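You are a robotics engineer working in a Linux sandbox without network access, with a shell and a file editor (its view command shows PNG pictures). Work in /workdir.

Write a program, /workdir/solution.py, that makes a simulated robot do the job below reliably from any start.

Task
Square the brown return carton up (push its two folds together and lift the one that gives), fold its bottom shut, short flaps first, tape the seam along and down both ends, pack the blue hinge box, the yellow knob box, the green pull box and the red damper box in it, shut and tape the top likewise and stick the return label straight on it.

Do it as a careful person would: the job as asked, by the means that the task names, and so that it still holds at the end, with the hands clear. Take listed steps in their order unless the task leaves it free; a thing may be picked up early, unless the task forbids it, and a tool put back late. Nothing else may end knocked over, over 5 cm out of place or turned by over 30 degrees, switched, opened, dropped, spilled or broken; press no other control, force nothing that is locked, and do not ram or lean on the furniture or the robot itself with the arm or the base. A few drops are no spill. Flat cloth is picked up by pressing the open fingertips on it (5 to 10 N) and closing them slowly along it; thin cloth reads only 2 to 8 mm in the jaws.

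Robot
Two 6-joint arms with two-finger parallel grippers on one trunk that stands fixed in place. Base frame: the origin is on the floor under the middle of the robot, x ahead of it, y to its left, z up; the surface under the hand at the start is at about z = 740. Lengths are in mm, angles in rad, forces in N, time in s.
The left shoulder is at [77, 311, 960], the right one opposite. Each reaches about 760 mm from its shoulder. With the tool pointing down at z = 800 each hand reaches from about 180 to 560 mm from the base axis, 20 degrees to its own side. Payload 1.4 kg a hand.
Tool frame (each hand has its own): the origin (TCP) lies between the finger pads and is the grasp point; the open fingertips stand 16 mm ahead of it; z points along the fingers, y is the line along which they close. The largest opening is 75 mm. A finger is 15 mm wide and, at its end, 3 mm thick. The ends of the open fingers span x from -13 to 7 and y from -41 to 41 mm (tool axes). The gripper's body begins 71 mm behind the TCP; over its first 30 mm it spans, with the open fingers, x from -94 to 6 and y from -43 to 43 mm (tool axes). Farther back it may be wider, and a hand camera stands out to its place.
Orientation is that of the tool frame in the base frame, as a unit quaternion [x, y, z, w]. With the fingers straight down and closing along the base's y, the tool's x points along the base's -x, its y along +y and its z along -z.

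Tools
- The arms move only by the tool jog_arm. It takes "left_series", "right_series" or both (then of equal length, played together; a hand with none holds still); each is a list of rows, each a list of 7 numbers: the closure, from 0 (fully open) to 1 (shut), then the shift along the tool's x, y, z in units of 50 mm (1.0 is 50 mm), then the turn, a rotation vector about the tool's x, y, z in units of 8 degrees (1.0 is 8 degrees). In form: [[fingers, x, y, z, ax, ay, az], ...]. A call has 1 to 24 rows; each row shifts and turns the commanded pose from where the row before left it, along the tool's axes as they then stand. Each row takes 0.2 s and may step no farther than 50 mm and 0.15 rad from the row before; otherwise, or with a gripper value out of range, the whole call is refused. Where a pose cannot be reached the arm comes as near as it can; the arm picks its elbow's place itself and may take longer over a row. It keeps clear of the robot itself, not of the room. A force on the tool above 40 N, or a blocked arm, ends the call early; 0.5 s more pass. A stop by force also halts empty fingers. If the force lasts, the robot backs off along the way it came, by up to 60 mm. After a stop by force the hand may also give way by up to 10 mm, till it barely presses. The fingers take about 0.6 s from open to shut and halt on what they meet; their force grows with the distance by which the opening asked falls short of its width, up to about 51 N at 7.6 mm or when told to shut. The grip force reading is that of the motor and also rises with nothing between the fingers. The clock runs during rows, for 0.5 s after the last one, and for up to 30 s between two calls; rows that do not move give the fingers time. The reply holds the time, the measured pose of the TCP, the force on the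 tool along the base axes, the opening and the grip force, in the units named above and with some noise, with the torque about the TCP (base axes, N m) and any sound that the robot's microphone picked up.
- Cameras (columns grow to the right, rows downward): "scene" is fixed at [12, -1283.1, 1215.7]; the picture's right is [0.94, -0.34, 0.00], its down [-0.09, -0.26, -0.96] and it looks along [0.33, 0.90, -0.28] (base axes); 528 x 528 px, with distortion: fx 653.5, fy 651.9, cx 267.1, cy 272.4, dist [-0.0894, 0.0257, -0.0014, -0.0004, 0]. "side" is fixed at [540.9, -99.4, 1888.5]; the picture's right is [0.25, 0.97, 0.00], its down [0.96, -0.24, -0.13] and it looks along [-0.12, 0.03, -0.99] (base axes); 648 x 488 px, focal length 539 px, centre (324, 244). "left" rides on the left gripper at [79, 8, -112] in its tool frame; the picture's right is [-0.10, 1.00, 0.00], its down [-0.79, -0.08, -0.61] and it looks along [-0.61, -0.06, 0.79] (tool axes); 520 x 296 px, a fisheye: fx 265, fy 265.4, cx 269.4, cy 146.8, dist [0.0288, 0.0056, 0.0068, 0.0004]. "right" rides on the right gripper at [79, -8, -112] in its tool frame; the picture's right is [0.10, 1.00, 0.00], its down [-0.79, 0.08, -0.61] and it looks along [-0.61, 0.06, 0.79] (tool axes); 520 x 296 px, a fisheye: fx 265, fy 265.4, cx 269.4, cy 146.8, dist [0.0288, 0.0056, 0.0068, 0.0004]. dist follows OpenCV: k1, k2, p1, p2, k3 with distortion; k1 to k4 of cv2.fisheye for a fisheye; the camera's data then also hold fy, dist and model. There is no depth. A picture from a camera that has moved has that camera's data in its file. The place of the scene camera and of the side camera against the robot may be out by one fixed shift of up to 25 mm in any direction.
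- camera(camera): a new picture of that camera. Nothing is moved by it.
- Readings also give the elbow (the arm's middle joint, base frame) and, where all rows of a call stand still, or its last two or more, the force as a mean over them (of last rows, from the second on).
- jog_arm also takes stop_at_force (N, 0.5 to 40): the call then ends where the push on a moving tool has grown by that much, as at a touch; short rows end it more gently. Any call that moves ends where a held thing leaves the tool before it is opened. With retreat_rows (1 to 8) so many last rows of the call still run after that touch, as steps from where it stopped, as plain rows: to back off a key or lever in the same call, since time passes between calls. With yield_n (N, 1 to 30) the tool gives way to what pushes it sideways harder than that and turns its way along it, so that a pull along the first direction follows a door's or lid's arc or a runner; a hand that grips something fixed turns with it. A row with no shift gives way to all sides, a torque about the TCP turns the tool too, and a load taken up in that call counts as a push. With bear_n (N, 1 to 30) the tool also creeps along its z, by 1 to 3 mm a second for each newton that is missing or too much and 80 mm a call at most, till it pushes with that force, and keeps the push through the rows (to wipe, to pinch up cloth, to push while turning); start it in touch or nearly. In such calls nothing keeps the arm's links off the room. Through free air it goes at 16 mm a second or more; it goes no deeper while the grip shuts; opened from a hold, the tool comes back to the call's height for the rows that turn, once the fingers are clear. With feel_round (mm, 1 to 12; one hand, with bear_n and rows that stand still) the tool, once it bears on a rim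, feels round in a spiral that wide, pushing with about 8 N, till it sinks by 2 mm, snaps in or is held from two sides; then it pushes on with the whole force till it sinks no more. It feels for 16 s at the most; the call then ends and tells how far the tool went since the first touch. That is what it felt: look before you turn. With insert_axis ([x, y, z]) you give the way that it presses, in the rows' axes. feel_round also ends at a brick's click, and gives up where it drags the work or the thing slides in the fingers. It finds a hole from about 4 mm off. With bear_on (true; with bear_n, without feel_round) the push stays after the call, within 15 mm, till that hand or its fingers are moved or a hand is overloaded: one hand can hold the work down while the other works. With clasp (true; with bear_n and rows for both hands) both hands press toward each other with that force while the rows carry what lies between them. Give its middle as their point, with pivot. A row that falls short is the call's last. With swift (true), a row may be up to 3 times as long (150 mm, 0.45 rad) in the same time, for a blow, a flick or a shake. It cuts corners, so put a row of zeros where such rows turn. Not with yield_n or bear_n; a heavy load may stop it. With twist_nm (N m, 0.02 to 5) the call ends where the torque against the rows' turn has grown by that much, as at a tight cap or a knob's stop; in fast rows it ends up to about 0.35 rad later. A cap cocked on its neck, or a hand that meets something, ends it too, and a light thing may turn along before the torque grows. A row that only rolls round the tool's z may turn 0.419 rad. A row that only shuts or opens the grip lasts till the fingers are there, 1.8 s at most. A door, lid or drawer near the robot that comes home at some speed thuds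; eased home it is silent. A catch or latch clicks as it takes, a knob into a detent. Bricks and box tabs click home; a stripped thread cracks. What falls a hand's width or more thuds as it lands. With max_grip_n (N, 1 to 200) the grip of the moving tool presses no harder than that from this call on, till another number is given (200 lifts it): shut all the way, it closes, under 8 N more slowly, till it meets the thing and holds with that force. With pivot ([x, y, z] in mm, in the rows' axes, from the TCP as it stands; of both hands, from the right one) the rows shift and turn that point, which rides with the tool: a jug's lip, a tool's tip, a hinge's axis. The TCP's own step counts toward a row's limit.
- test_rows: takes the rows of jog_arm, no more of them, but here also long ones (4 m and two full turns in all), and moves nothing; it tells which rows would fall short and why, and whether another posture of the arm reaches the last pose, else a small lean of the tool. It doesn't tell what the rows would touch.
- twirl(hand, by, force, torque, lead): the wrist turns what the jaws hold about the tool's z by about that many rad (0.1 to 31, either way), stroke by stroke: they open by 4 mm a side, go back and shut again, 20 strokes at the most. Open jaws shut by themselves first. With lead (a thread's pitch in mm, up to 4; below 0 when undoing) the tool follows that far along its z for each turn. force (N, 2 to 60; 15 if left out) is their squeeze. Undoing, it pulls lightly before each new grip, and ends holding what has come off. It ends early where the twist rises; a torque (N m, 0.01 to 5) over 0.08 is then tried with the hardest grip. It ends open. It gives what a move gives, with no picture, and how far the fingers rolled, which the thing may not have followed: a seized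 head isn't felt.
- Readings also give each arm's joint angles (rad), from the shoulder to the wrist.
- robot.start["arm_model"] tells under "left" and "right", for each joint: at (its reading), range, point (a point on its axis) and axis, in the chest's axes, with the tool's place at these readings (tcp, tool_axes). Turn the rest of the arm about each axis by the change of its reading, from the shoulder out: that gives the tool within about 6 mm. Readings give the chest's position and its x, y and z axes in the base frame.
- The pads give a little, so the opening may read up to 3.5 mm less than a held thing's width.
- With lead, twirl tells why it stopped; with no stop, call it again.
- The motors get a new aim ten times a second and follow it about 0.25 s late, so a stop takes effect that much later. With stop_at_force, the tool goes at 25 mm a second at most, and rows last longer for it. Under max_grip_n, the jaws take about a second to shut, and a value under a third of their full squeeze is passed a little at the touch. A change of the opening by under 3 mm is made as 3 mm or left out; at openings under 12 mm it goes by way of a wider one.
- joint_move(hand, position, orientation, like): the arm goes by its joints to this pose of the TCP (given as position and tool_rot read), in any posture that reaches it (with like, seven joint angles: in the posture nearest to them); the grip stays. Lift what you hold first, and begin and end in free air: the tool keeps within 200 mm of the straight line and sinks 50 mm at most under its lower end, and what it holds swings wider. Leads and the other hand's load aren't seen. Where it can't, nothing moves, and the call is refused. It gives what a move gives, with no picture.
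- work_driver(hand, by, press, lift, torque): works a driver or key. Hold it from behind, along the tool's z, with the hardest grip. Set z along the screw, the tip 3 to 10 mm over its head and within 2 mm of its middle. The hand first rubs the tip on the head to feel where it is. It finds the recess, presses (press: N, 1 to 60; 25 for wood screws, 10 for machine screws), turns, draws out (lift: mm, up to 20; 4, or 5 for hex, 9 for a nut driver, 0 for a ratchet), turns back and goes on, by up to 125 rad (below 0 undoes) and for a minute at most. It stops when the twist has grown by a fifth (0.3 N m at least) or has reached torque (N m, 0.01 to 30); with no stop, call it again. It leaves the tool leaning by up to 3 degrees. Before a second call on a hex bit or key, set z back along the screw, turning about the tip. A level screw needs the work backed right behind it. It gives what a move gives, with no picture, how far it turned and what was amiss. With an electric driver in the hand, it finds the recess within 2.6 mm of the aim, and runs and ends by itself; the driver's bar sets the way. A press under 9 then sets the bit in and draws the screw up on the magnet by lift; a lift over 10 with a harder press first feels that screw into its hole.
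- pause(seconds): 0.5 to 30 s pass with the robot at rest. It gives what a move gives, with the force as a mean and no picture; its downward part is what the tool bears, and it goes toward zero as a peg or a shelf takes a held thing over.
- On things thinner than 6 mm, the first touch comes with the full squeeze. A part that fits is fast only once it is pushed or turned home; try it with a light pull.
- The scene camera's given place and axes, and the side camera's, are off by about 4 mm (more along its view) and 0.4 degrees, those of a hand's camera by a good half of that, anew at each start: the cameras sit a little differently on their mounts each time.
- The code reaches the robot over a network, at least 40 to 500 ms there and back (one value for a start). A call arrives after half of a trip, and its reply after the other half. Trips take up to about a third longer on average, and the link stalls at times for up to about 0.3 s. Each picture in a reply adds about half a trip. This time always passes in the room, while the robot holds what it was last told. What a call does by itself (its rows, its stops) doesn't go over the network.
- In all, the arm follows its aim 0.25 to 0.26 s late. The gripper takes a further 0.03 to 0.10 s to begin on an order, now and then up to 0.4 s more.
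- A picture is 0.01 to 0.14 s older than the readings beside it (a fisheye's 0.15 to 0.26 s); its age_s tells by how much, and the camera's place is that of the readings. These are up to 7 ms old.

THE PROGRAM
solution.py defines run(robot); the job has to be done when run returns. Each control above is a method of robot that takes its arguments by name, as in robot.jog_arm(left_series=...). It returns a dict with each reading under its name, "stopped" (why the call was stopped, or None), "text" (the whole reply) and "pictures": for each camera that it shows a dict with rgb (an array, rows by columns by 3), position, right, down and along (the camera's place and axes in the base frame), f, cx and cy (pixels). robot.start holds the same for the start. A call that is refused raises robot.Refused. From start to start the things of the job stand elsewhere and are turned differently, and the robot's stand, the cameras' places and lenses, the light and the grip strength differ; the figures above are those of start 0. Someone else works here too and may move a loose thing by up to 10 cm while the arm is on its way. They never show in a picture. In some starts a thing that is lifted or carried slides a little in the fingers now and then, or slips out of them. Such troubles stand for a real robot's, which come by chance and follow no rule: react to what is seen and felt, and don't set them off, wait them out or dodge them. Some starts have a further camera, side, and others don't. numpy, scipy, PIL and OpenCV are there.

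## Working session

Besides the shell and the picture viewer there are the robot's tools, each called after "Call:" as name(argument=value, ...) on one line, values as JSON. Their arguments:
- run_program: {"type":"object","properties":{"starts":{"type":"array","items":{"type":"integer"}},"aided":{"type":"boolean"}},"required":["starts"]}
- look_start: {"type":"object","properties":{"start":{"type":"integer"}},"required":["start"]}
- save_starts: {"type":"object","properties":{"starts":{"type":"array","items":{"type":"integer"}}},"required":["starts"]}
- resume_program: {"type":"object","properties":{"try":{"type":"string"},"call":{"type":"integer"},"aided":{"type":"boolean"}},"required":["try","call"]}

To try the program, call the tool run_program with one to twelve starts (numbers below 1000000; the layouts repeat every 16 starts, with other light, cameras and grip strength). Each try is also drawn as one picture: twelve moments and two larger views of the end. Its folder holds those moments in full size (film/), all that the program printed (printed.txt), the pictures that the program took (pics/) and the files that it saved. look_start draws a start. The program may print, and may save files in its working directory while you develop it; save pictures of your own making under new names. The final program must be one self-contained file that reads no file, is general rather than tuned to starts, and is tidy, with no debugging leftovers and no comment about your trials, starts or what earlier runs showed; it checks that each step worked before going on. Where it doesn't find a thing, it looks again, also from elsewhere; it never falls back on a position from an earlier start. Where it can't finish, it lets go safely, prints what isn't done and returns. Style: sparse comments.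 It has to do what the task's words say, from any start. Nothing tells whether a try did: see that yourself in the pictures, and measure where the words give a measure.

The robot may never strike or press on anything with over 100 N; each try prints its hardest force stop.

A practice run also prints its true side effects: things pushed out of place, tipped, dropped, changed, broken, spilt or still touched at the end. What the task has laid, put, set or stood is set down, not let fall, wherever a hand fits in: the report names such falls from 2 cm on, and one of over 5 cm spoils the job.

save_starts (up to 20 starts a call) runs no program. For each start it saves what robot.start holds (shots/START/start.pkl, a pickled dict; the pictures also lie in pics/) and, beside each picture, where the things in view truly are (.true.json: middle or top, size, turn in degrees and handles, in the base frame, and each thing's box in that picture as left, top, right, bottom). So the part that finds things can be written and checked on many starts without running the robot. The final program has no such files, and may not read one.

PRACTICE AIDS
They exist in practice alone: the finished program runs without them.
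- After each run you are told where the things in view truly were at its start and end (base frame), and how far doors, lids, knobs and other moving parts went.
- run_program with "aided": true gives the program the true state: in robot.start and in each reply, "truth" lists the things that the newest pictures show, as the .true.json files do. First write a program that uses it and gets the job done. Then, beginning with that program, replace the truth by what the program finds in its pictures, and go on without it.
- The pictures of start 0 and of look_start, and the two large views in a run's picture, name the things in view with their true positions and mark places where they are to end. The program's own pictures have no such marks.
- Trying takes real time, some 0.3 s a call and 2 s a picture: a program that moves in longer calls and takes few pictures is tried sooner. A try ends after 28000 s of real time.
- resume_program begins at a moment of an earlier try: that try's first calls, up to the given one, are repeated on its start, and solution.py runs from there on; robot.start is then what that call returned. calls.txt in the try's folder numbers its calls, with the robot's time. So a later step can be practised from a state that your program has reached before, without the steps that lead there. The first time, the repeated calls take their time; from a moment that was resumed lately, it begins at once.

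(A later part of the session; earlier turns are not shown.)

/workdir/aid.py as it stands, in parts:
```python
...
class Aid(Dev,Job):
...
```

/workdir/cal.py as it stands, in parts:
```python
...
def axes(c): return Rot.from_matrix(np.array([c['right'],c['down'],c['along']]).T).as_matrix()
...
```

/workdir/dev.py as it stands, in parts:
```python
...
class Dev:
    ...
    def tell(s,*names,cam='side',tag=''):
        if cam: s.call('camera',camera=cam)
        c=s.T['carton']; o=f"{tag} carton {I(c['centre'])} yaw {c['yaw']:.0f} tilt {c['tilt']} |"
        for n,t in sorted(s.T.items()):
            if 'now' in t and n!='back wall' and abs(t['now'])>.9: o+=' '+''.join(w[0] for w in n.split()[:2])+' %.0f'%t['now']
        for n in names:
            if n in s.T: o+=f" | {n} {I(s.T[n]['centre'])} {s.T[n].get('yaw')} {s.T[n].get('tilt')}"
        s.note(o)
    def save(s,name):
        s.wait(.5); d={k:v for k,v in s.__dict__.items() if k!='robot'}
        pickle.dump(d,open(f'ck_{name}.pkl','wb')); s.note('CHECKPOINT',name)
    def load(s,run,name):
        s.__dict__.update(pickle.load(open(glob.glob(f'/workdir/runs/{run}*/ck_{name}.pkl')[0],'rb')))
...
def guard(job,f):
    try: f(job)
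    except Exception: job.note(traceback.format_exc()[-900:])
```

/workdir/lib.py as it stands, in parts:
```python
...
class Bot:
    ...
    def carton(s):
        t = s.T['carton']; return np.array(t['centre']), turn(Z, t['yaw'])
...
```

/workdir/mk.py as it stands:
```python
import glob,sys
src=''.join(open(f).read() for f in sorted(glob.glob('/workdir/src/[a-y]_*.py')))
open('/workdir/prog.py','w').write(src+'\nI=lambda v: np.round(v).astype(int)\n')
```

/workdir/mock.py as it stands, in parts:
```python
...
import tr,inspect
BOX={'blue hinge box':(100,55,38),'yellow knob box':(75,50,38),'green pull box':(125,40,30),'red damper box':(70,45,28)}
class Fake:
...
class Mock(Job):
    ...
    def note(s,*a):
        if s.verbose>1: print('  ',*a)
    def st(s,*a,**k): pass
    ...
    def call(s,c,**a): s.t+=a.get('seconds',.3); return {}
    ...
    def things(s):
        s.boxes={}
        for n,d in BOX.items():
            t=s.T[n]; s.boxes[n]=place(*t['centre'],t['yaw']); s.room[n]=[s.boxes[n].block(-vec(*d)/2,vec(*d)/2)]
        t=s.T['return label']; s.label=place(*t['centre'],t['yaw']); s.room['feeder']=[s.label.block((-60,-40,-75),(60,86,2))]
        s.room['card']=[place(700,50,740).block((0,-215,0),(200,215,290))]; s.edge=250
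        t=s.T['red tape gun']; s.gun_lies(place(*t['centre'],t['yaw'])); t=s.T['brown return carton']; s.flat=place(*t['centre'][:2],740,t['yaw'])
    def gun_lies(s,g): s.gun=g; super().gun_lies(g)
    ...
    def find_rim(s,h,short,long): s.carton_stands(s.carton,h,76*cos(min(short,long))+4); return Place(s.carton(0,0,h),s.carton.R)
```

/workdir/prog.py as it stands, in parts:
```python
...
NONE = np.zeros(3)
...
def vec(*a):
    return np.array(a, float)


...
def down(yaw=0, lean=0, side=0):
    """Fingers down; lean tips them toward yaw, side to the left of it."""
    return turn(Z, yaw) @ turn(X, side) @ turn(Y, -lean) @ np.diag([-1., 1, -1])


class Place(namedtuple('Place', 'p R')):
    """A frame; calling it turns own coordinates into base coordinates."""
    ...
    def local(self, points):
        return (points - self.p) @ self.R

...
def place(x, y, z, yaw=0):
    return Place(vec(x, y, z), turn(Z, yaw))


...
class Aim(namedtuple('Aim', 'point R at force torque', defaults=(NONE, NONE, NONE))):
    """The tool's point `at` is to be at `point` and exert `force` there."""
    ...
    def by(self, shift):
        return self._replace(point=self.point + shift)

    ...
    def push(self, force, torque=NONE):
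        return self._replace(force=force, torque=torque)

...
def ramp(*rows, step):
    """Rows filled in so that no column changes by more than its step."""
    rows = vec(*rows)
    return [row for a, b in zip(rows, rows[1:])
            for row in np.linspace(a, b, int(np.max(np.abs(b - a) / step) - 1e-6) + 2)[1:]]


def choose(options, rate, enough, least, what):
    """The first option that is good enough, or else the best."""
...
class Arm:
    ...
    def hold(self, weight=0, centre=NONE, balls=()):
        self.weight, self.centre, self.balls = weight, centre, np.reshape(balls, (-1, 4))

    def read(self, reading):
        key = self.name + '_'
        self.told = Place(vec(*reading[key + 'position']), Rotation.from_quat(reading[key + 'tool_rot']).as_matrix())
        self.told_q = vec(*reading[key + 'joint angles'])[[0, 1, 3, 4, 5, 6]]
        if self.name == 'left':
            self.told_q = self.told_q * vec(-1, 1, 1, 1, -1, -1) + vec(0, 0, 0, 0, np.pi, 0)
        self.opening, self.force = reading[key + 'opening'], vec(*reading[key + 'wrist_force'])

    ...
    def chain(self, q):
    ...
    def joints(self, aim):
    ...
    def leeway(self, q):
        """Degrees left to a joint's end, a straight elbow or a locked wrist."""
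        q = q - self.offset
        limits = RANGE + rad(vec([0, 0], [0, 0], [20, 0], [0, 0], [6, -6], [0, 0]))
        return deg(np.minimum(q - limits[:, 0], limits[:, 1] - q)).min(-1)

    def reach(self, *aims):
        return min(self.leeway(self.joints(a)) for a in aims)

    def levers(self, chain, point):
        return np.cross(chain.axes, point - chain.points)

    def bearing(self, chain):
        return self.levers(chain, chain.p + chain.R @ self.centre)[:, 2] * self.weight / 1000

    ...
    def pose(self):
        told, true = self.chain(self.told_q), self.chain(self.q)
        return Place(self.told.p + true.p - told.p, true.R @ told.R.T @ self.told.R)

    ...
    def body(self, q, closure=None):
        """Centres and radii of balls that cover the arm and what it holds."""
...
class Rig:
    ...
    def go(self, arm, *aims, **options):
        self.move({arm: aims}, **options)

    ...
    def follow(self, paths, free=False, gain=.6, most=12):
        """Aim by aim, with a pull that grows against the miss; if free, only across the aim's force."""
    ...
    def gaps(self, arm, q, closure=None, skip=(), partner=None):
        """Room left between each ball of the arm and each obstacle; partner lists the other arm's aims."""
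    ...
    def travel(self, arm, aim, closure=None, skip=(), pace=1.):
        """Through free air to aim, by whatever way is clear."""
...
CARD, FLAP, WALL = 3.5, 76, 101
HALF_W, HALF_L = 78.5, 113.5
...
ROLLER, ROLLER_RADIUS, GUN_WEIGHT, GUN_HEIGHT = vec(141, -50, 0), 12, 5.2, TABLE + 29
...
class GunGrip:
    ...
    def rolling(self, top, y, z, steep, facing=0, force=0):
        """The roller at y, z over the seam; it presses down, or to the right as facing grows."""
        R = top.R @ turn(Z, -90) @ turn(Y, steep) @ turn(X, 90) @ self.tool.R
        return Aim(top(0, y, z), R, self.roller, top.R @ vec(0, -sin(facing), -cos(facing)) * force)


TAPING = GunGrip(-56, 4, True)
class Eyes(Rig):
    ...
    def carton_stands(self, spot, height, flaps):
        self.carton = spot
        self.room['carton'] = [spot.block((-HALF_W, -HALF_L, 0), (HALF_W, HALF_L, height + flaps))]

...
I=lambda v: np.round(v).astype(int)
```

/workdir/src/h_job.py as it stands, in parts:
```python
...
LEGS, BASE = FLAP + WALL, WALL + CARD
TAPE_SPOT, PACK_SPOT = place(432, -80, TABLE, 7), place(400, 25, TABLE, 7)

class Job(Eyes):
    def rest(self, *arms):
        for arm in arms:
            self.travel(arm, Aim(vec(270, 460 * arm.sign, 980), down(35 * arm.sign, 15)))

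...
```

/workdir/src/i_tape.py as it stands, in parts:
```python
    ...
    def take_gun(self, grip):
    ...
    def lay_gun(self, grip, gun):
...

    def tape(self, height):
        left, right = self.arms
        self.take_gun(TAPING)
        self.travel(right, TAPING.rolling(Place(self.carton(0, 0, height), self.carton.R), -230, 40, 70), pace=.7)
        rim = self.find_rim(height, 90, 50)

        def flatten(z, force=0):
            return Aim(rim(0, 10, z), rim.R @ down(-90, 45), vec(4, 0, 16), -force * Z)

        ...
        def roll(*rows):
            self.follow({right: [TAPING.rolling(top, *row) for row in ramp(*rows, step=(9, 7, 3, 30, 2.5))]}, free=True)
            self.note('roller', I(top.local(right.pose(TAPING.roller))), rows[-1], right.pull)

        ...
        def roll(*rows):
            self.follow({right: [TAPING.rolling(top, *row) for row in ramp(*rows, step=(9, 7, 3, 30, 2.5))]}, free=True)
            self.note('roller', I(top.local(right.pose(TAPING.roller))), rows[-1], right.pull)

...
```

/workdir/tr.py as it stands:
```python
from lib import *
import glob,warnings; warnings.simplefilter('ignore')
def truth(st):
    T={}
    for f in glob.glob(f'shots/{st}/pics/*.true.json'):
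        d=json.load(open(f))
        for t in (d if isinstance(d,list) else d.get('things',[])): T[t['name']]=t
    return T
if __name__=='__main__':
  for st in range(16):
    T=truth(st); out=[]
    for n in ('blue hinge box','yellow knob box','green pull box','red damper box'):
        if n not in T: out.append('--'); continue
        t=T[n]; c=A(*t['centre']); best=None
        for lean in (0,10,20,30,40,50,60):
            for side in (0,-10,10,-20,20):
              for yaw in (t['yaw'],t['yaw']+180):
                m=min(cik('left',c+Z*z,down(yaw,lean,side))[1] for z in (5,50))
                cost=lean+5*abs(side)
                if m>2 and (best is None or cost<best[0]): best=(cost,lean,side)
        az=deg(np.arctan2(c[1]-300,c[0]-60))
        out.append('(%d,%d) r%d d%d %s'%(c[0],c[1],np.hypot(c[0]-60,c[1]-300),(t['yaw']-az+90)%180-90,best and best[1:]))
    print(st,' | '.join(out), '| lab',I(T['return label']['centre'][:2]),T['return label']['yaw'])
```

```bash
cd /workdir; ./ll
```

```text
[70 180s] carton [337 -81 866] yaw -87 tilt 90 | bb 1 lb 94 lw 90 rb 94 rw 90
[75 190s] astride l [474 -4 906] miss [2 -3 10] [-1 -1 0] F [3 -1 1] o 26
[75 190s] astride r [326 -37 974] miss [1 1 1] [0 0 0] F [-2 -1 -1] o 0
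[76 190s] carton [337 -81 866] yaw -87 tilt 90 | bb 1 lb 95 lw 90 rb 94 rw 90
[95 210s] near l [477 -8 922] miss [0 1 -6] [1 0 0] F [5 0 1] o 26
[95 210s] near r [400 -67 919] miss [-4 0 2] [0 1 0] F [-1 2 6] o 0
[96 210s] carton [354 -106 866] yaw -80 tilt 90 | bb 3 fb 88 ft 2 lb 94 lw 92 rb 94 rw 92
[101 221s] carton [332 -96 866] yaw -87 tilt 90 | bb 69 fb 90 ft 6 lb 94 lw 92 rb 94 rw 92
[107 232s] carton [330 -95 866] yaw -85 tilt 90 | bb 82 fb 90 ft 7 lb 94 lw 92 rb 94 rw 92
[111 249s] carton [334 -94 866] yaw -85 tilt 90 | bb 48 bt 1 fb 53 ft 2 lb 94 lw 92 rb 94 rw 92
[112 250s] CHECKPOINT long
[113 250s] carton [334 -94 866] yaw -85 tilt 90 | bb 48 bt 1 fb 53 ft 2 lb 94 lw 92 rb 94 rw 92
[118 260s] gun r [356 -341 761] miss [2 1 1] [0 0 0] F [0 -1 0] o 22
[121 268s] carton [334 -94 866] yaw -85 tilt 90 | bb 48 bt 1 fb 53 ft 2 lb 94 lw 92 rb 94 rw 92
[125 275s] flat l [401 -65 908] miss [9 -10 13] [-3 -2 -1] F [0 1 21] o 37
[126 275s] carton [335 -94 866] yaw -85 tilt 90 | bb 90 bt 1 fb 90 ft 2 lb 94 lw 92 rb 94 rw 92
[134 284s] roller [1 -125 -56] (-125.5, -58, 80, -90, 6) [-0.4 -0. -0.6]
[135 285s] heard: rip
[137 288s] heard: rip
[140 291s] heard: rip
[141 292s] roller [0 -125 -11] (-125.5, -12, 80, -90, 6) [-1.2 -0.1 0.7]
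[145 296s] roller [-2 -120 5] (-122.5, 9, 80, -45, 1) [-0.6 -0.3 -0.2]
[148 299s] heard: rip
[151 302s] roller [-4 -112 4] (-107.5, 12, 78, 0, 12) [1.9 0.4 0. ]
[153 305s] heard: rip
[155 307s] heard: rip
[155 307s] roller [0 -73 5] (-75, 12, 70, 0, 12) [2.7 0.6 0. ]
[156 307s] carton [335 -94 866] yaw -85 tilt 90 | bb 90 bt 1 fb 90 ft 1 lb 94 lw 92 rb 94 rw 92 | red tape gun [420 -153 1081] -81.0 91
[157 309s] CHECKPOINT leg1
[161 318s] heard: rip
[163 320s] heard: rip
[165 323s] heard: rip
[167 325s] heard: rip
[170 328s] heard: rip
[171 329s] heard: rip
[174 332s] heard: rip
[176 334s] heard: rip
[178 337s] heard: rip
[179 338s] roller [0 100 5] (100, 12, 28, 0, 10) [0.9 -0.7 0. ]
[180 338s] carton [336 -94 866] yaw -85 tilt 90 | bb 90 bt 2 fb 90 ft 1 lb 94 lw 92 rb 94 rw 92 | red tape gun [396 114 1044] -84.0 91
[181 338s] hold [-0. -20. 0.] 20.469081795685312
[185 348s] left hand out of reach, : row 1 (row 1: the arm would meet the other arm; short by 32.0 mm and 0.105 rad)
[186 349s] left hand out of reach, : row 1 (row 1: the arm would meet the other arm; short by 36.0 mm and 0.105 rad)
[187 350s] left hand out of reach, : row 1 (row 1: the arm would meet the other arm; short by 35.0 mm and 0.105 rad)
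[188 351s] left hand out of reach, : row 1 (row 1: the arm would meet the other arm; short by 40.0 mm and 0.122 rad)
[188 351s] hold l [411 -100 914] miss [2 -4 7] [-1 -1 0] F [0 0 4] o 0
[189 351s] carton [336 -94 866] yaw -85 tilt 90 | bb 90 bt 2 fb 90 ft 1 lb 94 lw 92 rb 94 rw 92 | red tape gun [396 115 1044] -84.0 91
[192 354s] right hand out of reach,: row 1 (row 1: the arm would meet the other arm; short by 5.0 mm and 0.035 rad)
[193 356s] right hand out of reach,: row 1 (row 1: the arm would meet the other arm; short by 13.0 mm and 0.035 rad)
[194 357s] right hand out of reach,: row 1 (row 1: the arm would meet the other arm; short by 22.0 mm and 0.035 rad)
[195 358s] right hand out of reach,: row 1 (row 1: the arm would meet the other arm; short by 21.0 mm and 0.052 rad)
[196 359s] right hand out of reach,: row 1 (row 1: the arm would meet the other arm; short by 24.0 mm and 0.07 rad)
[196 359s] roller [2 110 5] (122.5, 9, 23, 45, 1) [-0.7 0.3 -0.4]
[197 360s] right hand out of reach,: row 1 (row 1: the arm would meet the other arm; short by 21.0 mm and 0.07 rad)
[200 363s] roller [-11 115 -9] (125.5, -8, 22, 90, 6.5) [2.4 0.2 1.1]
[208 371s] roller [1 116 -60] (125.5, -58, 22, 90, 6.5) [3.6 0.3 0.3]
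[209 371s] carton [337 -101 866] yaw -86 tilt 90 | bb 90 bt 2 fb 90 lb 94 lw 92 rb 94 rw 92 | red tape gun [398 147 961] -87.0 91
[217 380s] right hand out of reach,: row 1 (row 1: the arm would meet the other arm; short by 6.0 mm and 0.035 rad)
[218 381s] right hand out of reach,: row 1 (row 1: the arm would meet the other arm; short by 27.0 mm and 0.017 rad)
[219 382s] right hand out of reach,: row 1 (row 1: the arm would meet the other arm; short by 31.0 mm and 0.017 rad)
[220 383s] right hand out of reach,: row 1 (row 1: the arm would meet the other arm; short by 36.0 mm and 0.052 rad)
[220 383s] roller [0 107 -63] (127.5, -62, 50, 90, 5) [2. 0.2 3.1]
[221 384s] right hand out of reach,: row 1 (row 1: the arm would meet the other arm; short by 37.0 mm and 0.105 rad)
[222 385s] right hand out of reach,: row 1 (row 1: the arm would meet the other arm; short by 27.0 mm and 0.105 rad)
[223 386s] right hand out of reach,: row 1 (row 1: the arm would meet the other arm; short by 29.0 mm and 0.122 rad)
[224 387s] right hand out of reach,: row 1 (row 1: the arm would meet the other arm; short by 32.0 mm and 0.14 rad)
[225 388s] right hand out of reach,: row 1 (row 1: the arm would meet the other arm; short by 28.0 mm and 0.122 rad)
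[225 388s] roller [0 107 -64] (155.5, -62, 50, 90, 0) [-3.6 7.6 5.7]
[226 388s] carton [338 -106 866] yaw -86 tilt 90 | bb 90 bt 2 fb 90 lb 94 lw 92 rb 94 rw 92 | red tape gun [399 108 983] -87.0 91
[227 389s] left hand out of reach, : row 1 (row 1: the arm would meet the other arm; short by 36.0 mm and 0.122 rad)
[232 404s] heard: snap
[239 414s] carton [340 -121 866] yaw -88 tilt 90 | bb 90 bt 1 fb 90 lb 94 lw 92 rb 94 rw 92 | red tape gun [375 -402 769] -77.0 0
[240 416s] CHECKPOINT taped
```

```bash
cd /workdir; ls runs/068_start12/pics | head -50; cat sheet.py
```

```text
096_side.json
096_side.png
097_scene.json
097_scene.png
102_side.json
102_side.png
124_side.json
124_side.png
130_side.json
130_side.png
137_side.json
137_side.png
142_side.json
142_side.png
144_side.json
144_side.png
153_side.json
153_side.png
154_scene.json
154_scene.png
158_side.json
158_side.png
159_scene.json
159_scene.png
190_side.json
190_side.png
215_side.json
215_side.png
216_scene.json
216_scene.png
224_side.json
224_side.png
225_scene.json
225_scene.png
245_side.json
245_side.png
246_scene.json
246_scene.png
262_side.json
262_side.png
267_scene.json
267_scene.png
276_side.json
276_side.png
import sys,glob,cv2,pickle,numpy as np
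# sheet.py run cols scale [pattern...]
import os; os.path.exists("/workdir/v/a.png") and os.remove("/workdir/v/a.png")
run=sorted(glob.glob('/workdir/runs/'+sys.argv[1].replace('L','')+'*'))[-1]; cols=int(sys.argv[2]); sc=float(sys.argv[3])
fs=[]
for p in sys.argv[4:] or ['']:
    fs+=sorted(glob.glob(f'{run}/film/{p[1:]}*.png')) if p.startswith('f') else sorted(glob.glob(f'{run}/shot_*{p}*.pkl'))
ims=[]
for f in fs:
    im=cv2.imread(f) if f.endswith('png') else pickle.load(open(f,'rb'))['rgb'][:,:,::-1].copy()
    im=cv2.resize(im,None,fx=sc,fy=sc,interpolation=cv2.INTER_CUBIC if sc>1 else cv2.INTER_AREA)
    cv2.putText(im,f.split('/')[-1].replace('shot_','')[:-4],(3,15),0,.5,(0,255,0),2); ims.append(im)
rows=[]
for i in range(0,len(ims),cols):
    r=ims[i:i+cols]; H=max(x.shape[0] for x in r)
    rows.append(np.hstack([np.pad(x,((0,H-x.shape[0]),(0,0),(0,0))) for x in r]))
W=max(r.shape[1] for r in rows)
cv2.imwrite('/workdir/v/a.png',np.vstack([np.pad(r,((0,0),(0,W-r.shape[1]),(0,0))) for r in rows]))
```

View /workdir/runs/068_start12/film.png

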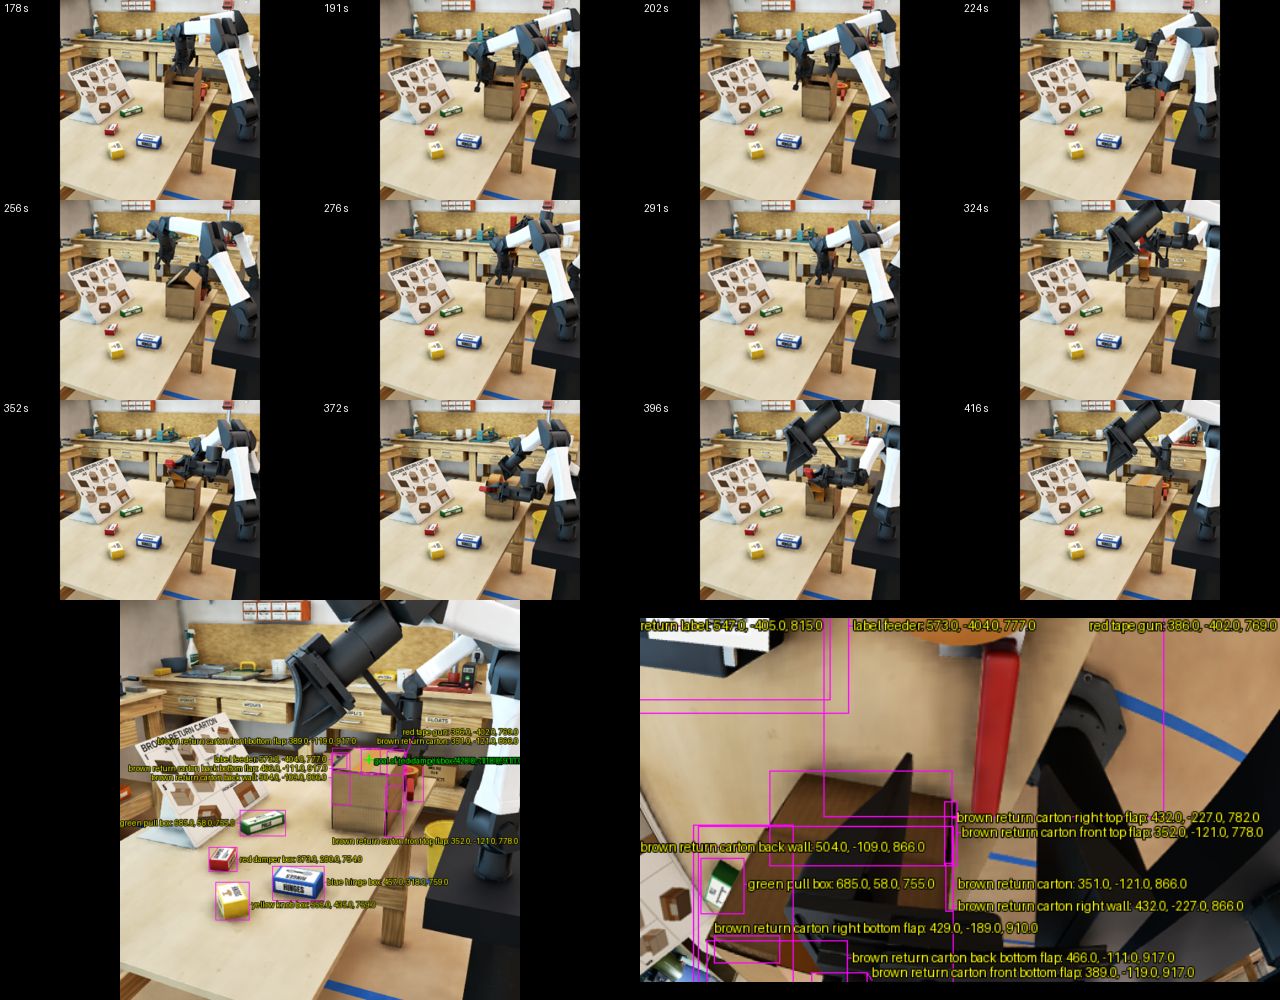

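```bash
cd /workdir; cat crop.py; ls runs/068_start12/*.pkl runs/068_start12/film; python3 - <<'E'
import pickle,glob,cv2,numpy as np
fs=sorted(glob.glob('/workdir/runs/068_start12/shot_*scene.pkl'))[-4:]
ims=[cv2.resize(pickle.load(open(f,'rb'))['rgb'][90:330,220:460,::-1],None,fx=2.4,fy=2.4,interpolation=cv2.INTER_CUBIC) for f in fs]
cv2.imwrite('v/a.png',np.vstack([np.hstack(ims[:2]),np.hstack(ims[2:])])); print(fs)
E
```

```text
import sys,glob,cv2,pickle,os,numpy as np
# crop.py run cols scale x0 y0 x1 y1 patterns
os.path.exists("/workdir/v/a.png") and os.remove("/workdir/v/a.png")
run=sorted(glob.glob('/workdir/runs/'+sys.argv[1].replace('L','')+'*'))[-1]; cols=int(sys.argv[2]); sc=float(sys.argv[3]); x0,y0,x1,y1=map(int,sys.argv[4:8])
ims=[]
for p in sys.argv[8:]:
  for f in sorted(glob.glob(f'{run}/shot_*{p}*.pkl')):
    im=pickle.load(open(f,'rb'))['rgb'][y0:y1,x0:x1,::-1]; im=(255*(im/255)**.65).astype('u1')
    im=cv2.resize(im,None,fx=sc,fy=sc,interpolation=cv2.INTER_CUBIC); cv2.putText(im,f.split('shot_')[1][:5],(3,15),0,.5,(0,255,0),1); ims.append(im)
while len(ims)%cols: ims.append(ims[0]*0)
cv2.imwrite('/workdir/v/a.png',np.vstack([np.hstack(ims[i:i+cols]) for i in range(0,len(ims),cols)]))
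runs/068_start12/ck_leg1.pkl
runs/068_start12/ck_long.pkl
runs/068_start12/ck_taped.pkl
runs/068_start12/shot_0070_side.pkl
runs/068_start12/shot_0071_scene.pkl
runs/068_start12/shot_0076_side.pkl
runs/068_start12/shot_0096_side.pkl
runs/068_start12/shot_0101_side.pkl
runs/068_start12/shot_0107_side.pkl
runs/068_start12/shot_0111_side.pkl
runs/068_start12/shot_0113_side.pkl
runs/068_start12/shot_0121_side.pkl
runs/068_start12/shot_0122_scene.pkl
runs/068_start12/shot_0126_side.pkl
runs/068_start12/shot_0127_scene.pkl
runs/068_start12/shot_0156_side.pkl
runs/068_start12/shot_0180_side.pkl
runs/068_start12/shot_0181_scene.pkl
runs/068_start12/shot_0189_side.pkl
runs/068_start12/shot_0190_scene.pkl
runs/068_start12/shot_0209_side.pkl
runs/068_start12/shot_0210_scene.pkl
runs/068_start12/shot_0226_side.pkl
runs/068_start12/shot_0230_scene.pkl
runs/068_start12/shot_0239_side.pkl

runs/068_start12/film:
00_178s.png
01_191s.png
02_202s.png
03_224s.png
04_256s.png
05_276s.png
06_291s.png
07_324s.png
08_352s.png
09_372s.png
10_396s.png
11_416s.png
['/workdir/runs/068_start12/shot_0181_scene.pkl', '/workdir/runs/068_start12/shot_0190_scene.pkl', '/workdir/runs/068_start12/shot_0210_scene.pkl', '/workdir/runs/068_start12/shot_0230_scene.pkl']
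```

View /workdir/v/a.png

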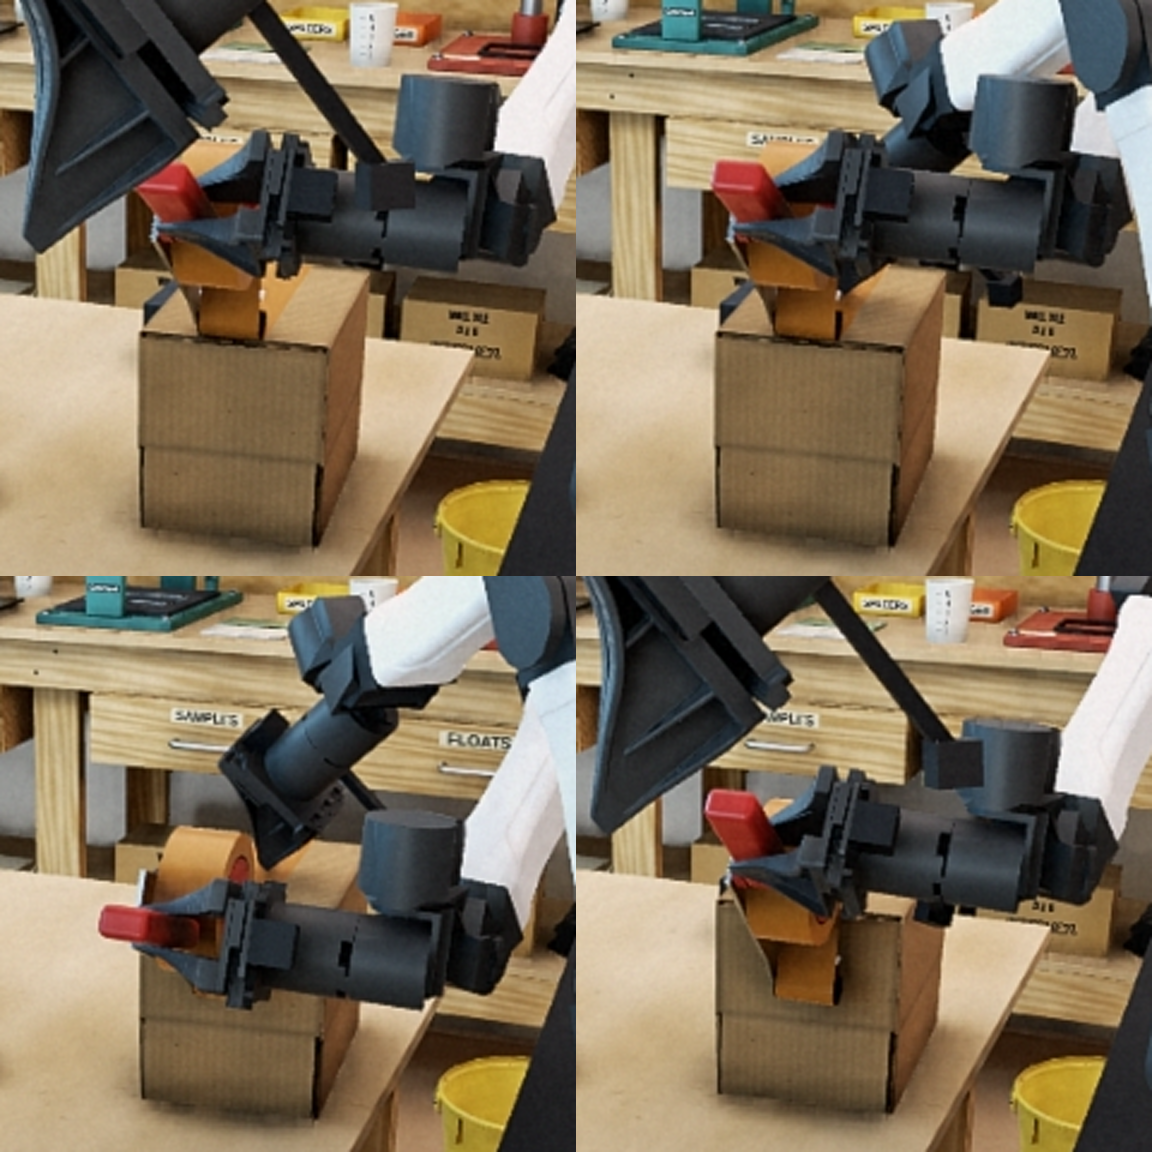

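```bash
cd /workdir; python3 - <<'E'
import cv2,numpy as np
a=cv2.imread('runs/068_start12/film/11_416s.png'); print(a.shape)
import pickle
b=pickle.load(open('runs/068_start12/shot_0239_side.pkl','rb'))['rgb'][:,:,::-1]
A=cv2.resize(a[150:350,230:430],None,fx=3,fy=3,interpolation=cv2.INTER_CUBIC); B=cv2.resize(b[100:300,200:400],None,fx=3,fy=3,interpolation=cv2.INTER_CUBIC)
cv2.imwrite('v/a.png',np.hstack([A,B]))
E
```

```text
(400, 640, 3)
```

View /workdir/v/a.png

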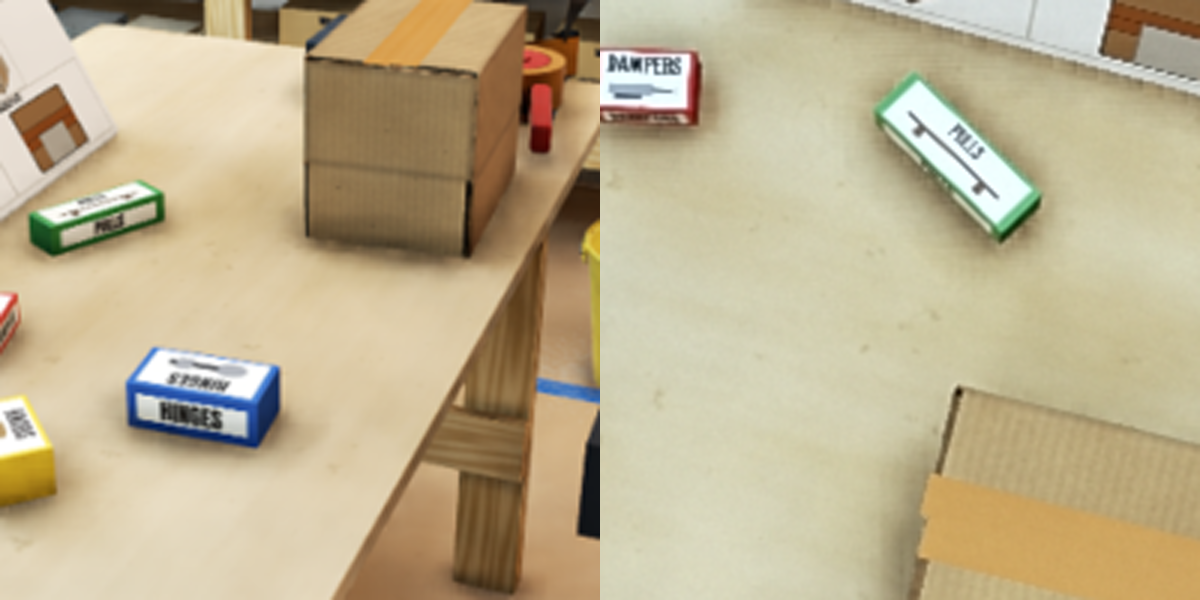

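```bash
cd /workdir; cat > t.py <<'E'
from mock import *
b=Mock(12); L,R=b.arms; R.hold(*TAPING.load); R.closure=.7; L.closure=1
def soft(arm,a):
    q=arm.joints(a); c=arm.chain(q)
    return q+(arm.levers(c,a.point)@a.force/1000+c.axes@a.torque+arm.bearing(c))/STIFFNESS
def gap(ql,qr,n=None):
    (A,ra),(B,rb)=L.body(ql),R.body(qr); d=cdist(A,B)-ra[:,None]-rb; d=d[:,:n]
    return d.min(),np.unravel_index(d.argmin(),d.shape)
if __name__=='__main__':
  top=place(412,-88,740+LEGS+3.5,5); end=125.5
  # what happened in run 68
  h=Aim(top(0,-20,0),down(-10,45,0),vec(3,0,16))
  for yaw,lean,side in product((-10,-40),(45,55),(0,-20,20)):
    h=Aim(top(0,-20,0),down(yaw,lean,side),vec(3,0,16))
    print(yaw,lean,side,[(round(g),i) for g,i in [gap(soft(L,h.push(-f*Z)),soft(R,TAPING.rolling(top,100,12,28,0,10)),-8) for f in (0,3,8,13)]])
  for H in (LEGS,BASE):
   for xc,yc,yaw in ((412,-88,5),(430,-80,7),(430,-120,7),(430,-80,20),(450,-120,20),(430,-160,10),(470,-150,30)):
    top=place(xc,yc,740+H+3.5,yaw); o=f'{H} {xc} {yc} {yaw} first {R.reach(*[TAPING.rolling(top,-end,z,80) for z in (-58,0)]):.0f}|'
    for al in (22,10,0,-10):
        ah=[TAPING.rolling(top,end,z,al,90,6.5) for z in (-8,-58)]; qs=[soft(R,a) for a in ah]; qt=[R.joints(a) for a in ah]; best=(-99,)
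        for x,y,yw,lean,side in product((0,40),(60,20,-20,-60),(-10,-40,-70),(35,45,55),(0,-20,20)):
            h=Aim(top(x,y,0),down(yw,lean,side),vec(3,0,16),top.R@vec(0,4,-9)); ql=soft(L,h); l=min(L.leeway(ql),L.reach(h))
            if l<3: continue
            g=min(min(gap(ql,q,-8)[0] for q in qs),min(gap(L.joints(h),q)[0] for q in qt)+15)
            if g>best[0]: best=(round(g),x,y,yw,lean,side)
        o+=f' a{al} r{min(R.leeway(np.array(qs+qt))):.0f} {best}'
    print(o)
E
python3 t.py | sed 's/np.int64//g'
```

```text
-10 45 0 [(0, ((2), (9))), (-3, ((2), (9))), (-6, ((2), (9))), (-9, ((2), (9)))]
-10 45 -20 [(22, ((2), (9))), (18, ((2), (9))), (12, ((2), (9))), (5, ((2), (9)))]
-10 45 20 [(-44, ((2), (6))), (-49, ((2), (6))), (-56, ((2), (6))), (-62, ((2), (6)))]
-10 55 0 [(6, ((6), (5))), (2, ((5), (5))), (-5, ((5), (5))), (-9, ((5), (5)))]
-10 55 -20 [(-1, ((6), (6))), (-4, ((6), (6))), (-9, ((6), (6))), (-10, ((6), (6)))]
-10 55 20 [(-8, ((5), (4))), (-13, ((4), (5))), (-22, ((4), (5))), (-30, ((4), (5)))]
-40 45 0 [(12, ((2), (9))), (8, ((2), (9))), (1, ((2), (9))), (-5, ((2), (9)))]
-40 45 -20 [(10, ((2), (9))), (5, ((2), (9))), (-2, ((2), (9))), (-10, ((2), (9)))]
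-40 45 20 [(11, ((2), (9))), (8, ((2), (9))), (4, ((5), (5))), (0, ((5), (5)))]
-40 55 0 [(11, ((6), (6))), (8, ((6), (6))), (4, ((6), (6))), (2, ((6), (6)))]
-40 55 -20 [(7, ((5), (9))), (5, ((4), (9))), (-1, ((4), (9))), (-7, ((4), (9)))]
-40 55 20 [(-7, ((6), (5))), (-7, ((6), (5))), (-4, ((6), (5))), (-13, ((5), (6)))]
177 412 -88 5 first 21| a22 r12 (31, 0, 20, -10, 35, -20) a10 r12 (45, 0, 20, -10, 35, -20) a0 r11 (50, 40, 20, -10, 45, -20) a-10 r11 (61, 40, 20, -10, 45, 0)
177 430 -80 7 first 25| a22 r15 (32, 0, -20, -10, 45, -20) a10 r14 (45, 0, -20, -10, 45, -20) a0 r14 (57, 0, 20, -10, 45, 0) a-10 r13 (65, 0, -60, -40, 55, -20)
177 430 -120 7 first 23| a22 r16 (25, 0, 60, -10, 45, 0) a10 r15 (38, 0, 20, -10, 45, -20) a0 r15 (54, 0, 20, -10, 35, -20) a-10 r15 (58, 0, -20, -10, 35, -20)
177 430 -80 20 first 30| a22 r23 (10, 0, 20, -10, 45, -20) a10 r22 (24, 40, 20, -10, 55, -20) a0 r21 (23, 0, 20, -10, 55, -20) a-10 r17 (35, 0, -20, -10, 55, -20)
177 450 -120 20 first 33| a22 r26 (13, 0, 20, -40, 45, -20) a10 r23 (25, 40, 20, -10, 55, -20) a0 r20 (34, 0, -20, -10, 55, -20) a-10 r16 (49, 0, -20, -10, 55, -20)
177 430 -160 10 first 24| a22 r20 (11, 0, 20, -10, 45, -20) a10 r18 (36, 0, 20, -10, 45, -20) a0 r18 (44, 0, 20, -10, 45, -20) a-10 r17 (47, 0, 20, -10, 35, -20)
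177 470 -150 30 first 37| a22 r14 (26, 40, 60, -70, 45, -20) a10 r8 (40, 40, 20, -70, 55, -20) a0 r3 (45, 40, -20, -10, 55, -20) a-10 r-3 (58, 40, -60, -70, 55, 20)
104.5 412 -88 5 first 11| a22 r12 (41, 0, -20, -10, 35, -20) a10 r12 (56, 0, -20, -10, 35, -20) a0 r11 (70, 40, -20, -10, 45, -20) a-10 r4 (84, 40, -60, -40, 45, 0)
104.5 430 -80 7 first 15| a22 r15 (40, 0, 20, -10, 35, 0) a10 r14 (59, 0, 20, -10, 35, 0) a0 r14 (73, 40, -20, -10, 45, -20) a-10 r-4 (89, 40, -60, -10, 45, -20)
104.5 430 -120 7 first 14| a22 r16 (29, 40, 20, -10, 45, -20) a10 r15 (47, 0, -20, -10, 35, -20) a0 r15 (60, 40, -60, -40, 55, -20) a-10 r15 (67, 40, -20, -10, 35, -20)
104.5 430 -80 20 first 15| a22 r22 (23, 0, 20, -10, 55, 0) a10 r22 (28, 0, -20, -10, 55, -20) a0 r21 (48, 0, -20, -10, 55, -20) a-10 r17 (65, 0, -60, -10, 45, -20)
104.5 450 -120 20 first 16| a22 r16 (23, 40, 20, -10, 55, 0) a10 r14 (40, 40, -20, -10, 55, -20) a0 r13 (52, 0, -20, -10, 35, -20) a-10 r11 (61, 40, -20, -10, 35, -20)
104.5 430 -160 10 first 15| a22 r17 (23, 0, -20, -10, 45, -20) a10 r17 (32, 40, -20, -40, 55, -20) a0 r16 (41, 0, 20, -10, 35, -20) a-10 r15 (43, 40, -20, -40, 35, -20)
104.5 470 -150 30 first 18| a22 r0 (37, 40, -20, -70, 55, 0) a10 r-3 (49, 40, -60, -70, 55, 20) a0 r-6 (58, 40, -60, -70, 55, 0) a-10 r-9 (63, 40, -60, -70, 55, 0)
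```

```bash
cd /workdir; python3 - <<'E'
s=open('src/i_tape.py').read()
s=s[:s.index("    def tape(self")]+'''    def roll(self, top, *rows, hold=None):
        """Rolls through rows of y, z, steepness, facing and force; the left hand may hold against it."""
        paths = {self.right: [TAPING.rolling(top, *row) for row in ramp(*rows, step=(9, 7, 3, 30, 2.5))]}
        if hold:
            paths[self.left] = [hold.push(hold.force - .5 * aim.force) for aim in paths[self.right]]
        self.follow(paths, free=True)
        self.note('roller', I(top.local(self.right.pose(TAPING.roller))), rows[-1], self.right.pull, self.left.pull)

    def start_tape(self, height):
        """Holds the flaps shut and tapes up the right end and onto the seam."""
        left, right = self.arms
        self.take_gun(TAPING)
        self.travel(right, TAPING.rolling(Place(self.carton(0, 0, height), self.carton.R), -230, 40, 70), pace=.7)
        rim = self.find_rim(height, 90, 50)

        def flatten(z, force=0):
            return Aim(rim(0, 10, z), rim.R @ down(-90, 45), vec(4, 0, 16), -force * Z)

        self.travel(left, flatten(80), .25)
        self.go(left, flatten(40), flatten(25, 8), step=8)
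        left.closure = .5
        self.go(left, flatten(CARD, 14), flatten(CARD, 18), step=6)
        rim = self.find_rim(height, 90, 90)
        top = Place(rim(0, 0, CARD), rim.R)
        self.travel(right, TAPING.rolling(top, -END - 25, -LEG, 80), pace=.7)
        self.roll(top, (-END - 25, -LEG, 80, -90, 0), (-END - 3, -LEG, 80, -90, 0), (-END, -LEG, 80, -90, 6.5),
                  (-END, -12, 80, -90, 6.5), (-END, -4, 80, -90, 1), (-END + 3, 9, 80, -45, 1),
                  (-HALF_L + 4, 12, 78, 0, 3), (-HALF_L + 6, 12, 78, 0, 12), (-75, 12, 70, 0, 12))
        return top

    def tape_seam(self, top):
        left = self.left
        self.go(left, left.aim.push(NONE), left.aim.push(NONE).by(top.R @ vec(0, 60, 40)))
        self.travel(left, ALOFT, 1)
        self.roll(top, (-75, 12, 70, 0, 12), (20, 12, 55, 0, 11), (HALF_L - 8, 12, 30, 0, 10), (HALF_L - 5, 12, 28, 0, 0),
                  (END, 14, 20, 45, 0), (END + 5, 0, 10, 90, 0), (END + 5, -10, 0, 90, 0))

    def end_tape(self, top):
        """Tapes down the left end while the left hand holds the carton, and cuts."""
        left, right = self.arms
        ahead = [TAPING.rolling(top, END, z, 0) for z in (-10, -LEG)]
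        holds = [Aim(top(x, y, 0), down(yaw, lean, side), vec(3, 0, 16)) for y, yaw, lean, side, x in product(
            (20, -20), (-10, -40), (45, 35, 55), (0, -20), (0, 40))]
        hold = choose(holds, lambda a: min(3 * left.reach(a, a.by(30 * Z)), self.gaps(
            left, left.joints(a.by(-30 * Z)), 1, ['carton'], ahead).min()), 40, 12, 'to hold the carton')
        self.note('hold', top.local(hold.point), I(hold.R[:, 2] * 100))
        self.travel(left, hold.by(35 * Z))
        self.go(left, hold.by(3 * Z), step=12)
        self.follow({left: [hold.push(-force * Z) for force in (3, 7, 11, 11)]}, free=True)
        self.st('hold', left); self.tell('red tape gun'); self.call('camera', camera='scene')
        self.roll(top, (END + 5, -10, 0, 90, 0), (END, -10, 0, 90, 1), (END, -12, 0, 90, 7), (END, -LEG, 0, 90, 7),
                  (END, -LEG, 0, 90, 0), hold=hold.push(-11 * Z))
        self.st('hold', left); self.tell('red tape gun'); self.call('camera', camera='scene')
        self.go(left, hold, hold.by(35 * Z))
        self.travel(left, ALOFT)

    def cut_tape(self, top):
        self.roll(top, (END + 3, -LEG, 0, 90, 0), (END + 3, -LEG, 40, 90, 0))
        self.tell('red tape gun'); self.call('camera', camera='scene')
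        self.roll(top, (END + 3, -LEG, 40, 90, 0), (END + 10, -LEG, 60, 90, 0))
        self.tell('red tape gun'); self.call('camera', camera='scene')
        self.roll(top, (END + 10, -LEG, 60, 90, 0), (END + 50, -LEG, 60, 90, 0))
        self.tell('red tape gun'); self.call('camera', camera='scene')
        self.lay_gun(TAPING, self.gun_park)

'''
open('src/i_tape.py','w').write(s)
s=open('src/h_job.py').read()
s=s.replace("TAPE_SPOT, PACK_SPOT =","LEG, END = 58, HALF_L + ROLLER_RADIUS\nALOFT = Aim(vec(330, 560, 1150), down(35, 50))\nTAPE_SPOT, PACK_SPOT =")
open('src/h_job.py','w').write(s)
E
python3 mk.py; cat > t.py <<'E'
from mock import *
b=Mock(12); b.things(); b.room.pop('green pull box',None)
b.gun_lies(place(385,-392,GUN_HEIGHT,-80)); b.gun_park=b.gun
for H in (LEGS,BASE):
  b.carton_stands(place(413,-88,740,5),H,76)
  b.rest(*b.arms)
  top=b.start_tape(H); b.tape_seam(top); b.verbose=2; b.note=lambda *a: a[0]=='hold' and print(a); b.end_tape(top); b.cut_tape(top); print('tape',b.t)
E
python3 t.py
cat > solution.py <<'E'
import sys; sys.path.insert(0,'/workdir')
from aid import *
def main(b):
    b.load('068','leg1'); L,R=b.arms
    b.top=top=place(411.5,-87.5,740+LEGS+3.5,5)
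    b.tape_seam(top); b.save('seam')
    b.end_tape(top); b.save('leg2')
    b.cut_tape(top); b.tell('red tape gun'); b.call('camera',camera='scene'); b.save('taped')
def run(robot): guard(Aid(robot),main)
E
python3 -c "
from aid import *
d=pickle.load(open('runs/068_start12/ck_leg1.pkl','rb')); print(d['carton'].p,d['carton'].yaw)"
```

```text
take_gun:694 r/gun -17 15
('hold', array([ 0., 20.,  0.]), array([ 70, -12, -71]))
tape 176.50000000000003
tape_seam:773 r/robot -4 7
('hold', array([ 0., 20.,  0.]), array([ 70, -12, -71]))
end_tape:789 r/robot -4 7
end_tape:789 r/robot -6 7
end_tape:789 r/robot -8 6
end_tape:789 r/robot -11 6
cut_tape:796 r/robot -6 6
cut_tape:796 r/robot -6 7
cut_tape:796 r/robot -5 7
cut_tape:796 r/robot -2 7
tape 353.6000000000001
[411.  -84.5 740. ] 5.0
```

```bash
cd /workdir; sed -i 's/place(411.5,-87.5,740+LEGS+3.5,5)/place(411,-84.5,740+LEGS+3.5,5)/' solution.py
```

```text
(no output)
```

Call:
resume_program(try="068_start12", call=157, aided=true)

```text
start 12: the program ran to its end; ended at 442 s after 108 calls; force stops 0; side effects: none; picture: runs/069_start12/film.png
truly, at the start (base frame, mm): brown return carton middle [430.0, 133.0, 742.0], turned -94.0 degrees; blue hinge box middle [457.0, 318.0, 759.0], turned 5.0 degrees; brown return carton inside top [386.0, 137.0, 818.0], turned -94.0 degrees; yellow knob box middle [555.0, 435.0, 759.0], turned 135.0 degrees; green pull box middle [685.0, 58.0, 755.0], turned -119.0 degrees; red damper box middle [673.0, 280.0, 754.0], turned -76.0 degrees; return label middle [547.0, -405.0, 815.0], turned -90.0 degrees; brown return carton back bottom flap middle [330.0, -9.0, 751.0], turned to 0.0 degrees (shut 90.0, open 0.0); brown return carton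 back wall middle [418.0, -16.0, 751.0], turned to 178.0 degrees (shut 90.0, open 0.0); brown return carton left bottom flap middle [348.0, 175.0, 748.0], turned to 0.0 degrees (shut 90.0, open 0.0); brown return carton left wall middle [433.0, 168.0, 748.0], turned to 2.0 degrees (shut 90.0, open 0.0); brown return carton front bottom flap middle [341.0, 140.0, 742.0], turned to 0.0 degrees (shut 90.0, open 0.0); brown return carton back top flap middle [507.0, -23.0, 751.0], turned to 0.0 degrees (shut 90.0, open 0.0); brown return carton left top flap middle [517.0, 162.0, 748.0], turned to 0.0 degrees (shut 90.0, open 0.0); brown return carton front top flap middle [519.0, 126.0, 742.0], turned to 0.0 degrees (shut 90.0, open 0.0); red tape gun middle [545.0, -205.0, 769.0], turned 24.0 degrees
truly, at the end (base frame, mm): brown return carton middle [346.0, -95.0, 866.0], turned -85.0 degrees; blue hinge box middle [457.0, 318.0, 759.0], turned 5.0 degrees; brown return carton inside top [423.0, -89.0, 911.0], turned -85.0 degrees; yellow knob box middle [555.0, 435.0, 759.0], turned 135.0 degrees; green pull box middle [685.0, 58.0, 755.0], turned -119.0 degrees; red damper box middle [673.0, 280.0, 754.0], turned -76.0 degrees; return label middle [547.0, -405.0, 815.0], turned -90.0 degrees; red tape gun middle [395.0, -399.0, 769.0], turned -80.0 degrees; brown return carton right wall middle [432.0, -198.0, 866.0], turned to 91.9 degrees (shut 90.0, open 0.0); brown return carton right top flap middle [432.0, -198.0, 782.0], turned to 0.0 degrees (shut 90.0, open 0.0); brown return carton right bottom flap middle [428.0, -160.0, 910.0], turned to 94.4 degrees (shut 90.0, open 0.0); label feeder middle [573.0, -404.0, 777.0], turned -90.0 degrees; brown return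 carton front top flap middle [347.0, -95.0, 778.0], turned to 1.0 degrees (shut 90.0, open 0.0); brown return carton front bottom flap middle [384.0, -92.0, 917.0], turned to 90.4 degrees (shut 90.0, open 0.0); brown return carton back bottom flap middle [461.0, -80.0, 917.0], turned to 90.4 degrees (shut 90.0, open 0.0); brown return carton back wall middle [499.0, -77.0, 866.0], turned to 88.1 degrees (shut 90.0, open 0.0)
truly, parts that move: brown return carton back bottom flap turns from 90 (shut) to 0 (open) degrees: 0 at the start, 0 to 90.5 on the way, 90.4 at the end; brown return carton back wall turns from 90 (shut) to 0 (open) degrees: 178 at the start, 87.6 to 178 on the way, 88.1 at the end; brown return carton left bottom flap turns from 90 (shut) to 0 (open) degrees: 0 at the start, 0 to 95.8 on the way, 94.2 at the end; brown return carton left wall turns from 90 (shut) to 0 (open) degrees: 2 at the start, 2 to 92.4 on the way, 91.9 at the end; brown return carton front bottom flap turns from 90 (shut) to 0 (open) degrees: 0 at the start, 0 to 90.5 on the way, 90.4 at the end; brown return carton back top flap turns from 90 (shut) to 0 (open) degrees: 0 at the start, -0.1 to 2 on the way, 1.3 at the end; brown return carton left top flap turns from 90 (shut) to 0 (open) degrees: 0 at the start, 0 to 0 on the way, -0 at the end; brown return carton front top flap turns from 90 (shut) to 0 (open) degrees: 0 at the start, 0 to 6.8 on the way, 1 at the end
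```

```bash
cd /workdir; ./ll; python3 crop.py L 3 1.8 220 90 460 330 scene
```

```text
[161 318s] heard: rip
[163 320s] heard: rip
[165 322s] heard: rip
[167 324s] heard: rip
[170 328s] heard: rip
[171 329s] heard: rip
[174 332s] heard: rip
[176 334s] heard: rip
[178 336s] heard: rip
[195 355s] roller [-1 129 -10] (130.5, -10, 0, 90, 0) [0.9 -0.5 -0.5] [0. 0. 0.]
[196 357s] CHECKPOINT seam
[196 357s] hold [0. 20. 0.] [70 -12 -71]
[202 367s] hold l [405 -62 912] miss [4 -2 8] [-1 -1 1] F [0 0 9] o 0
[203 367s] carton [337 -94 866] yaw -85 tilt 90 | bb 90 bt 2 fb 90 lb 94 lw 92 rb 94 rw 92 | red tape gun [389 182 972] -85.0 92
[207 371s] heard: rip
[212 377s] heard: rip
[214 379s] heard: rip
[218 383s] roller [6 131 -61] (125.5, -58, 0, 90, 0) [1.2 -0.3 -0.8] [2.1 -3.1 0. ]
[218 383s] hold l [408 -76 912] miss [1 11 9] [3 -1 1] F [-1 1 6] o 0
[219 383s] carton [335 -95 866] yaw -85 tilt 90 | bb 90 bt 2 fb 90 ft 1 lb 94 lw 92 rb 94 rw 92 | red tape gun [392 183 921] -84.0 92
[223 393s] CHECKPOINT leg2
[237 407s] roller [1 128 -57] (128.5, -58, 40, 90, 0) [-0.1 -0.4 0.4] [0. 0. 0.]
[238 407s] carton [335 -95 866] yaw -85 tilt 90 | bb 90 bt 1 fb 90 ft 1 lb 94 lw 92 rb 94 rw 92 | red tape gun [393 122 992] -83.0 92
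[246 416s] roller [1 134 -59] (135.5, -58, 60, 90, 0) [-0.4 -0.7 0.3] [0. 0. 0.]
[247 416s] carton [335 -95 866] yaw -85 tilt 90 | bb 90 bt 1 fb 90 ft 1 lb 94 lw 92 rb 94 rw 92 | red tape gun [396 82 1008] -82.0 92
[253 422s] roller [0 175 -58] (175.5, -58, 60, 90, 0) [0.6 -0.4 -1.6] [0. 0. 0.]
[254 422s] carton [335 -95 866] yaw -85 tilt 90 | bb 90 bt 1 fb 90 ft 1 lb 94 lw 92 rb 94 rw 92 | red tape gun [395 119 1010] -82.0 92
[256 428s] heard: snap
[263 440s] carton [335 -95 866] yaw -85 tilt 90 | bb 90 bt 1 fb 90 ft 1 lb 94 lw 92 rb 94 rw 92 | red tape gun [384 -399 769] -80.0 0
[265 442s] CHECKPOINT taped
```

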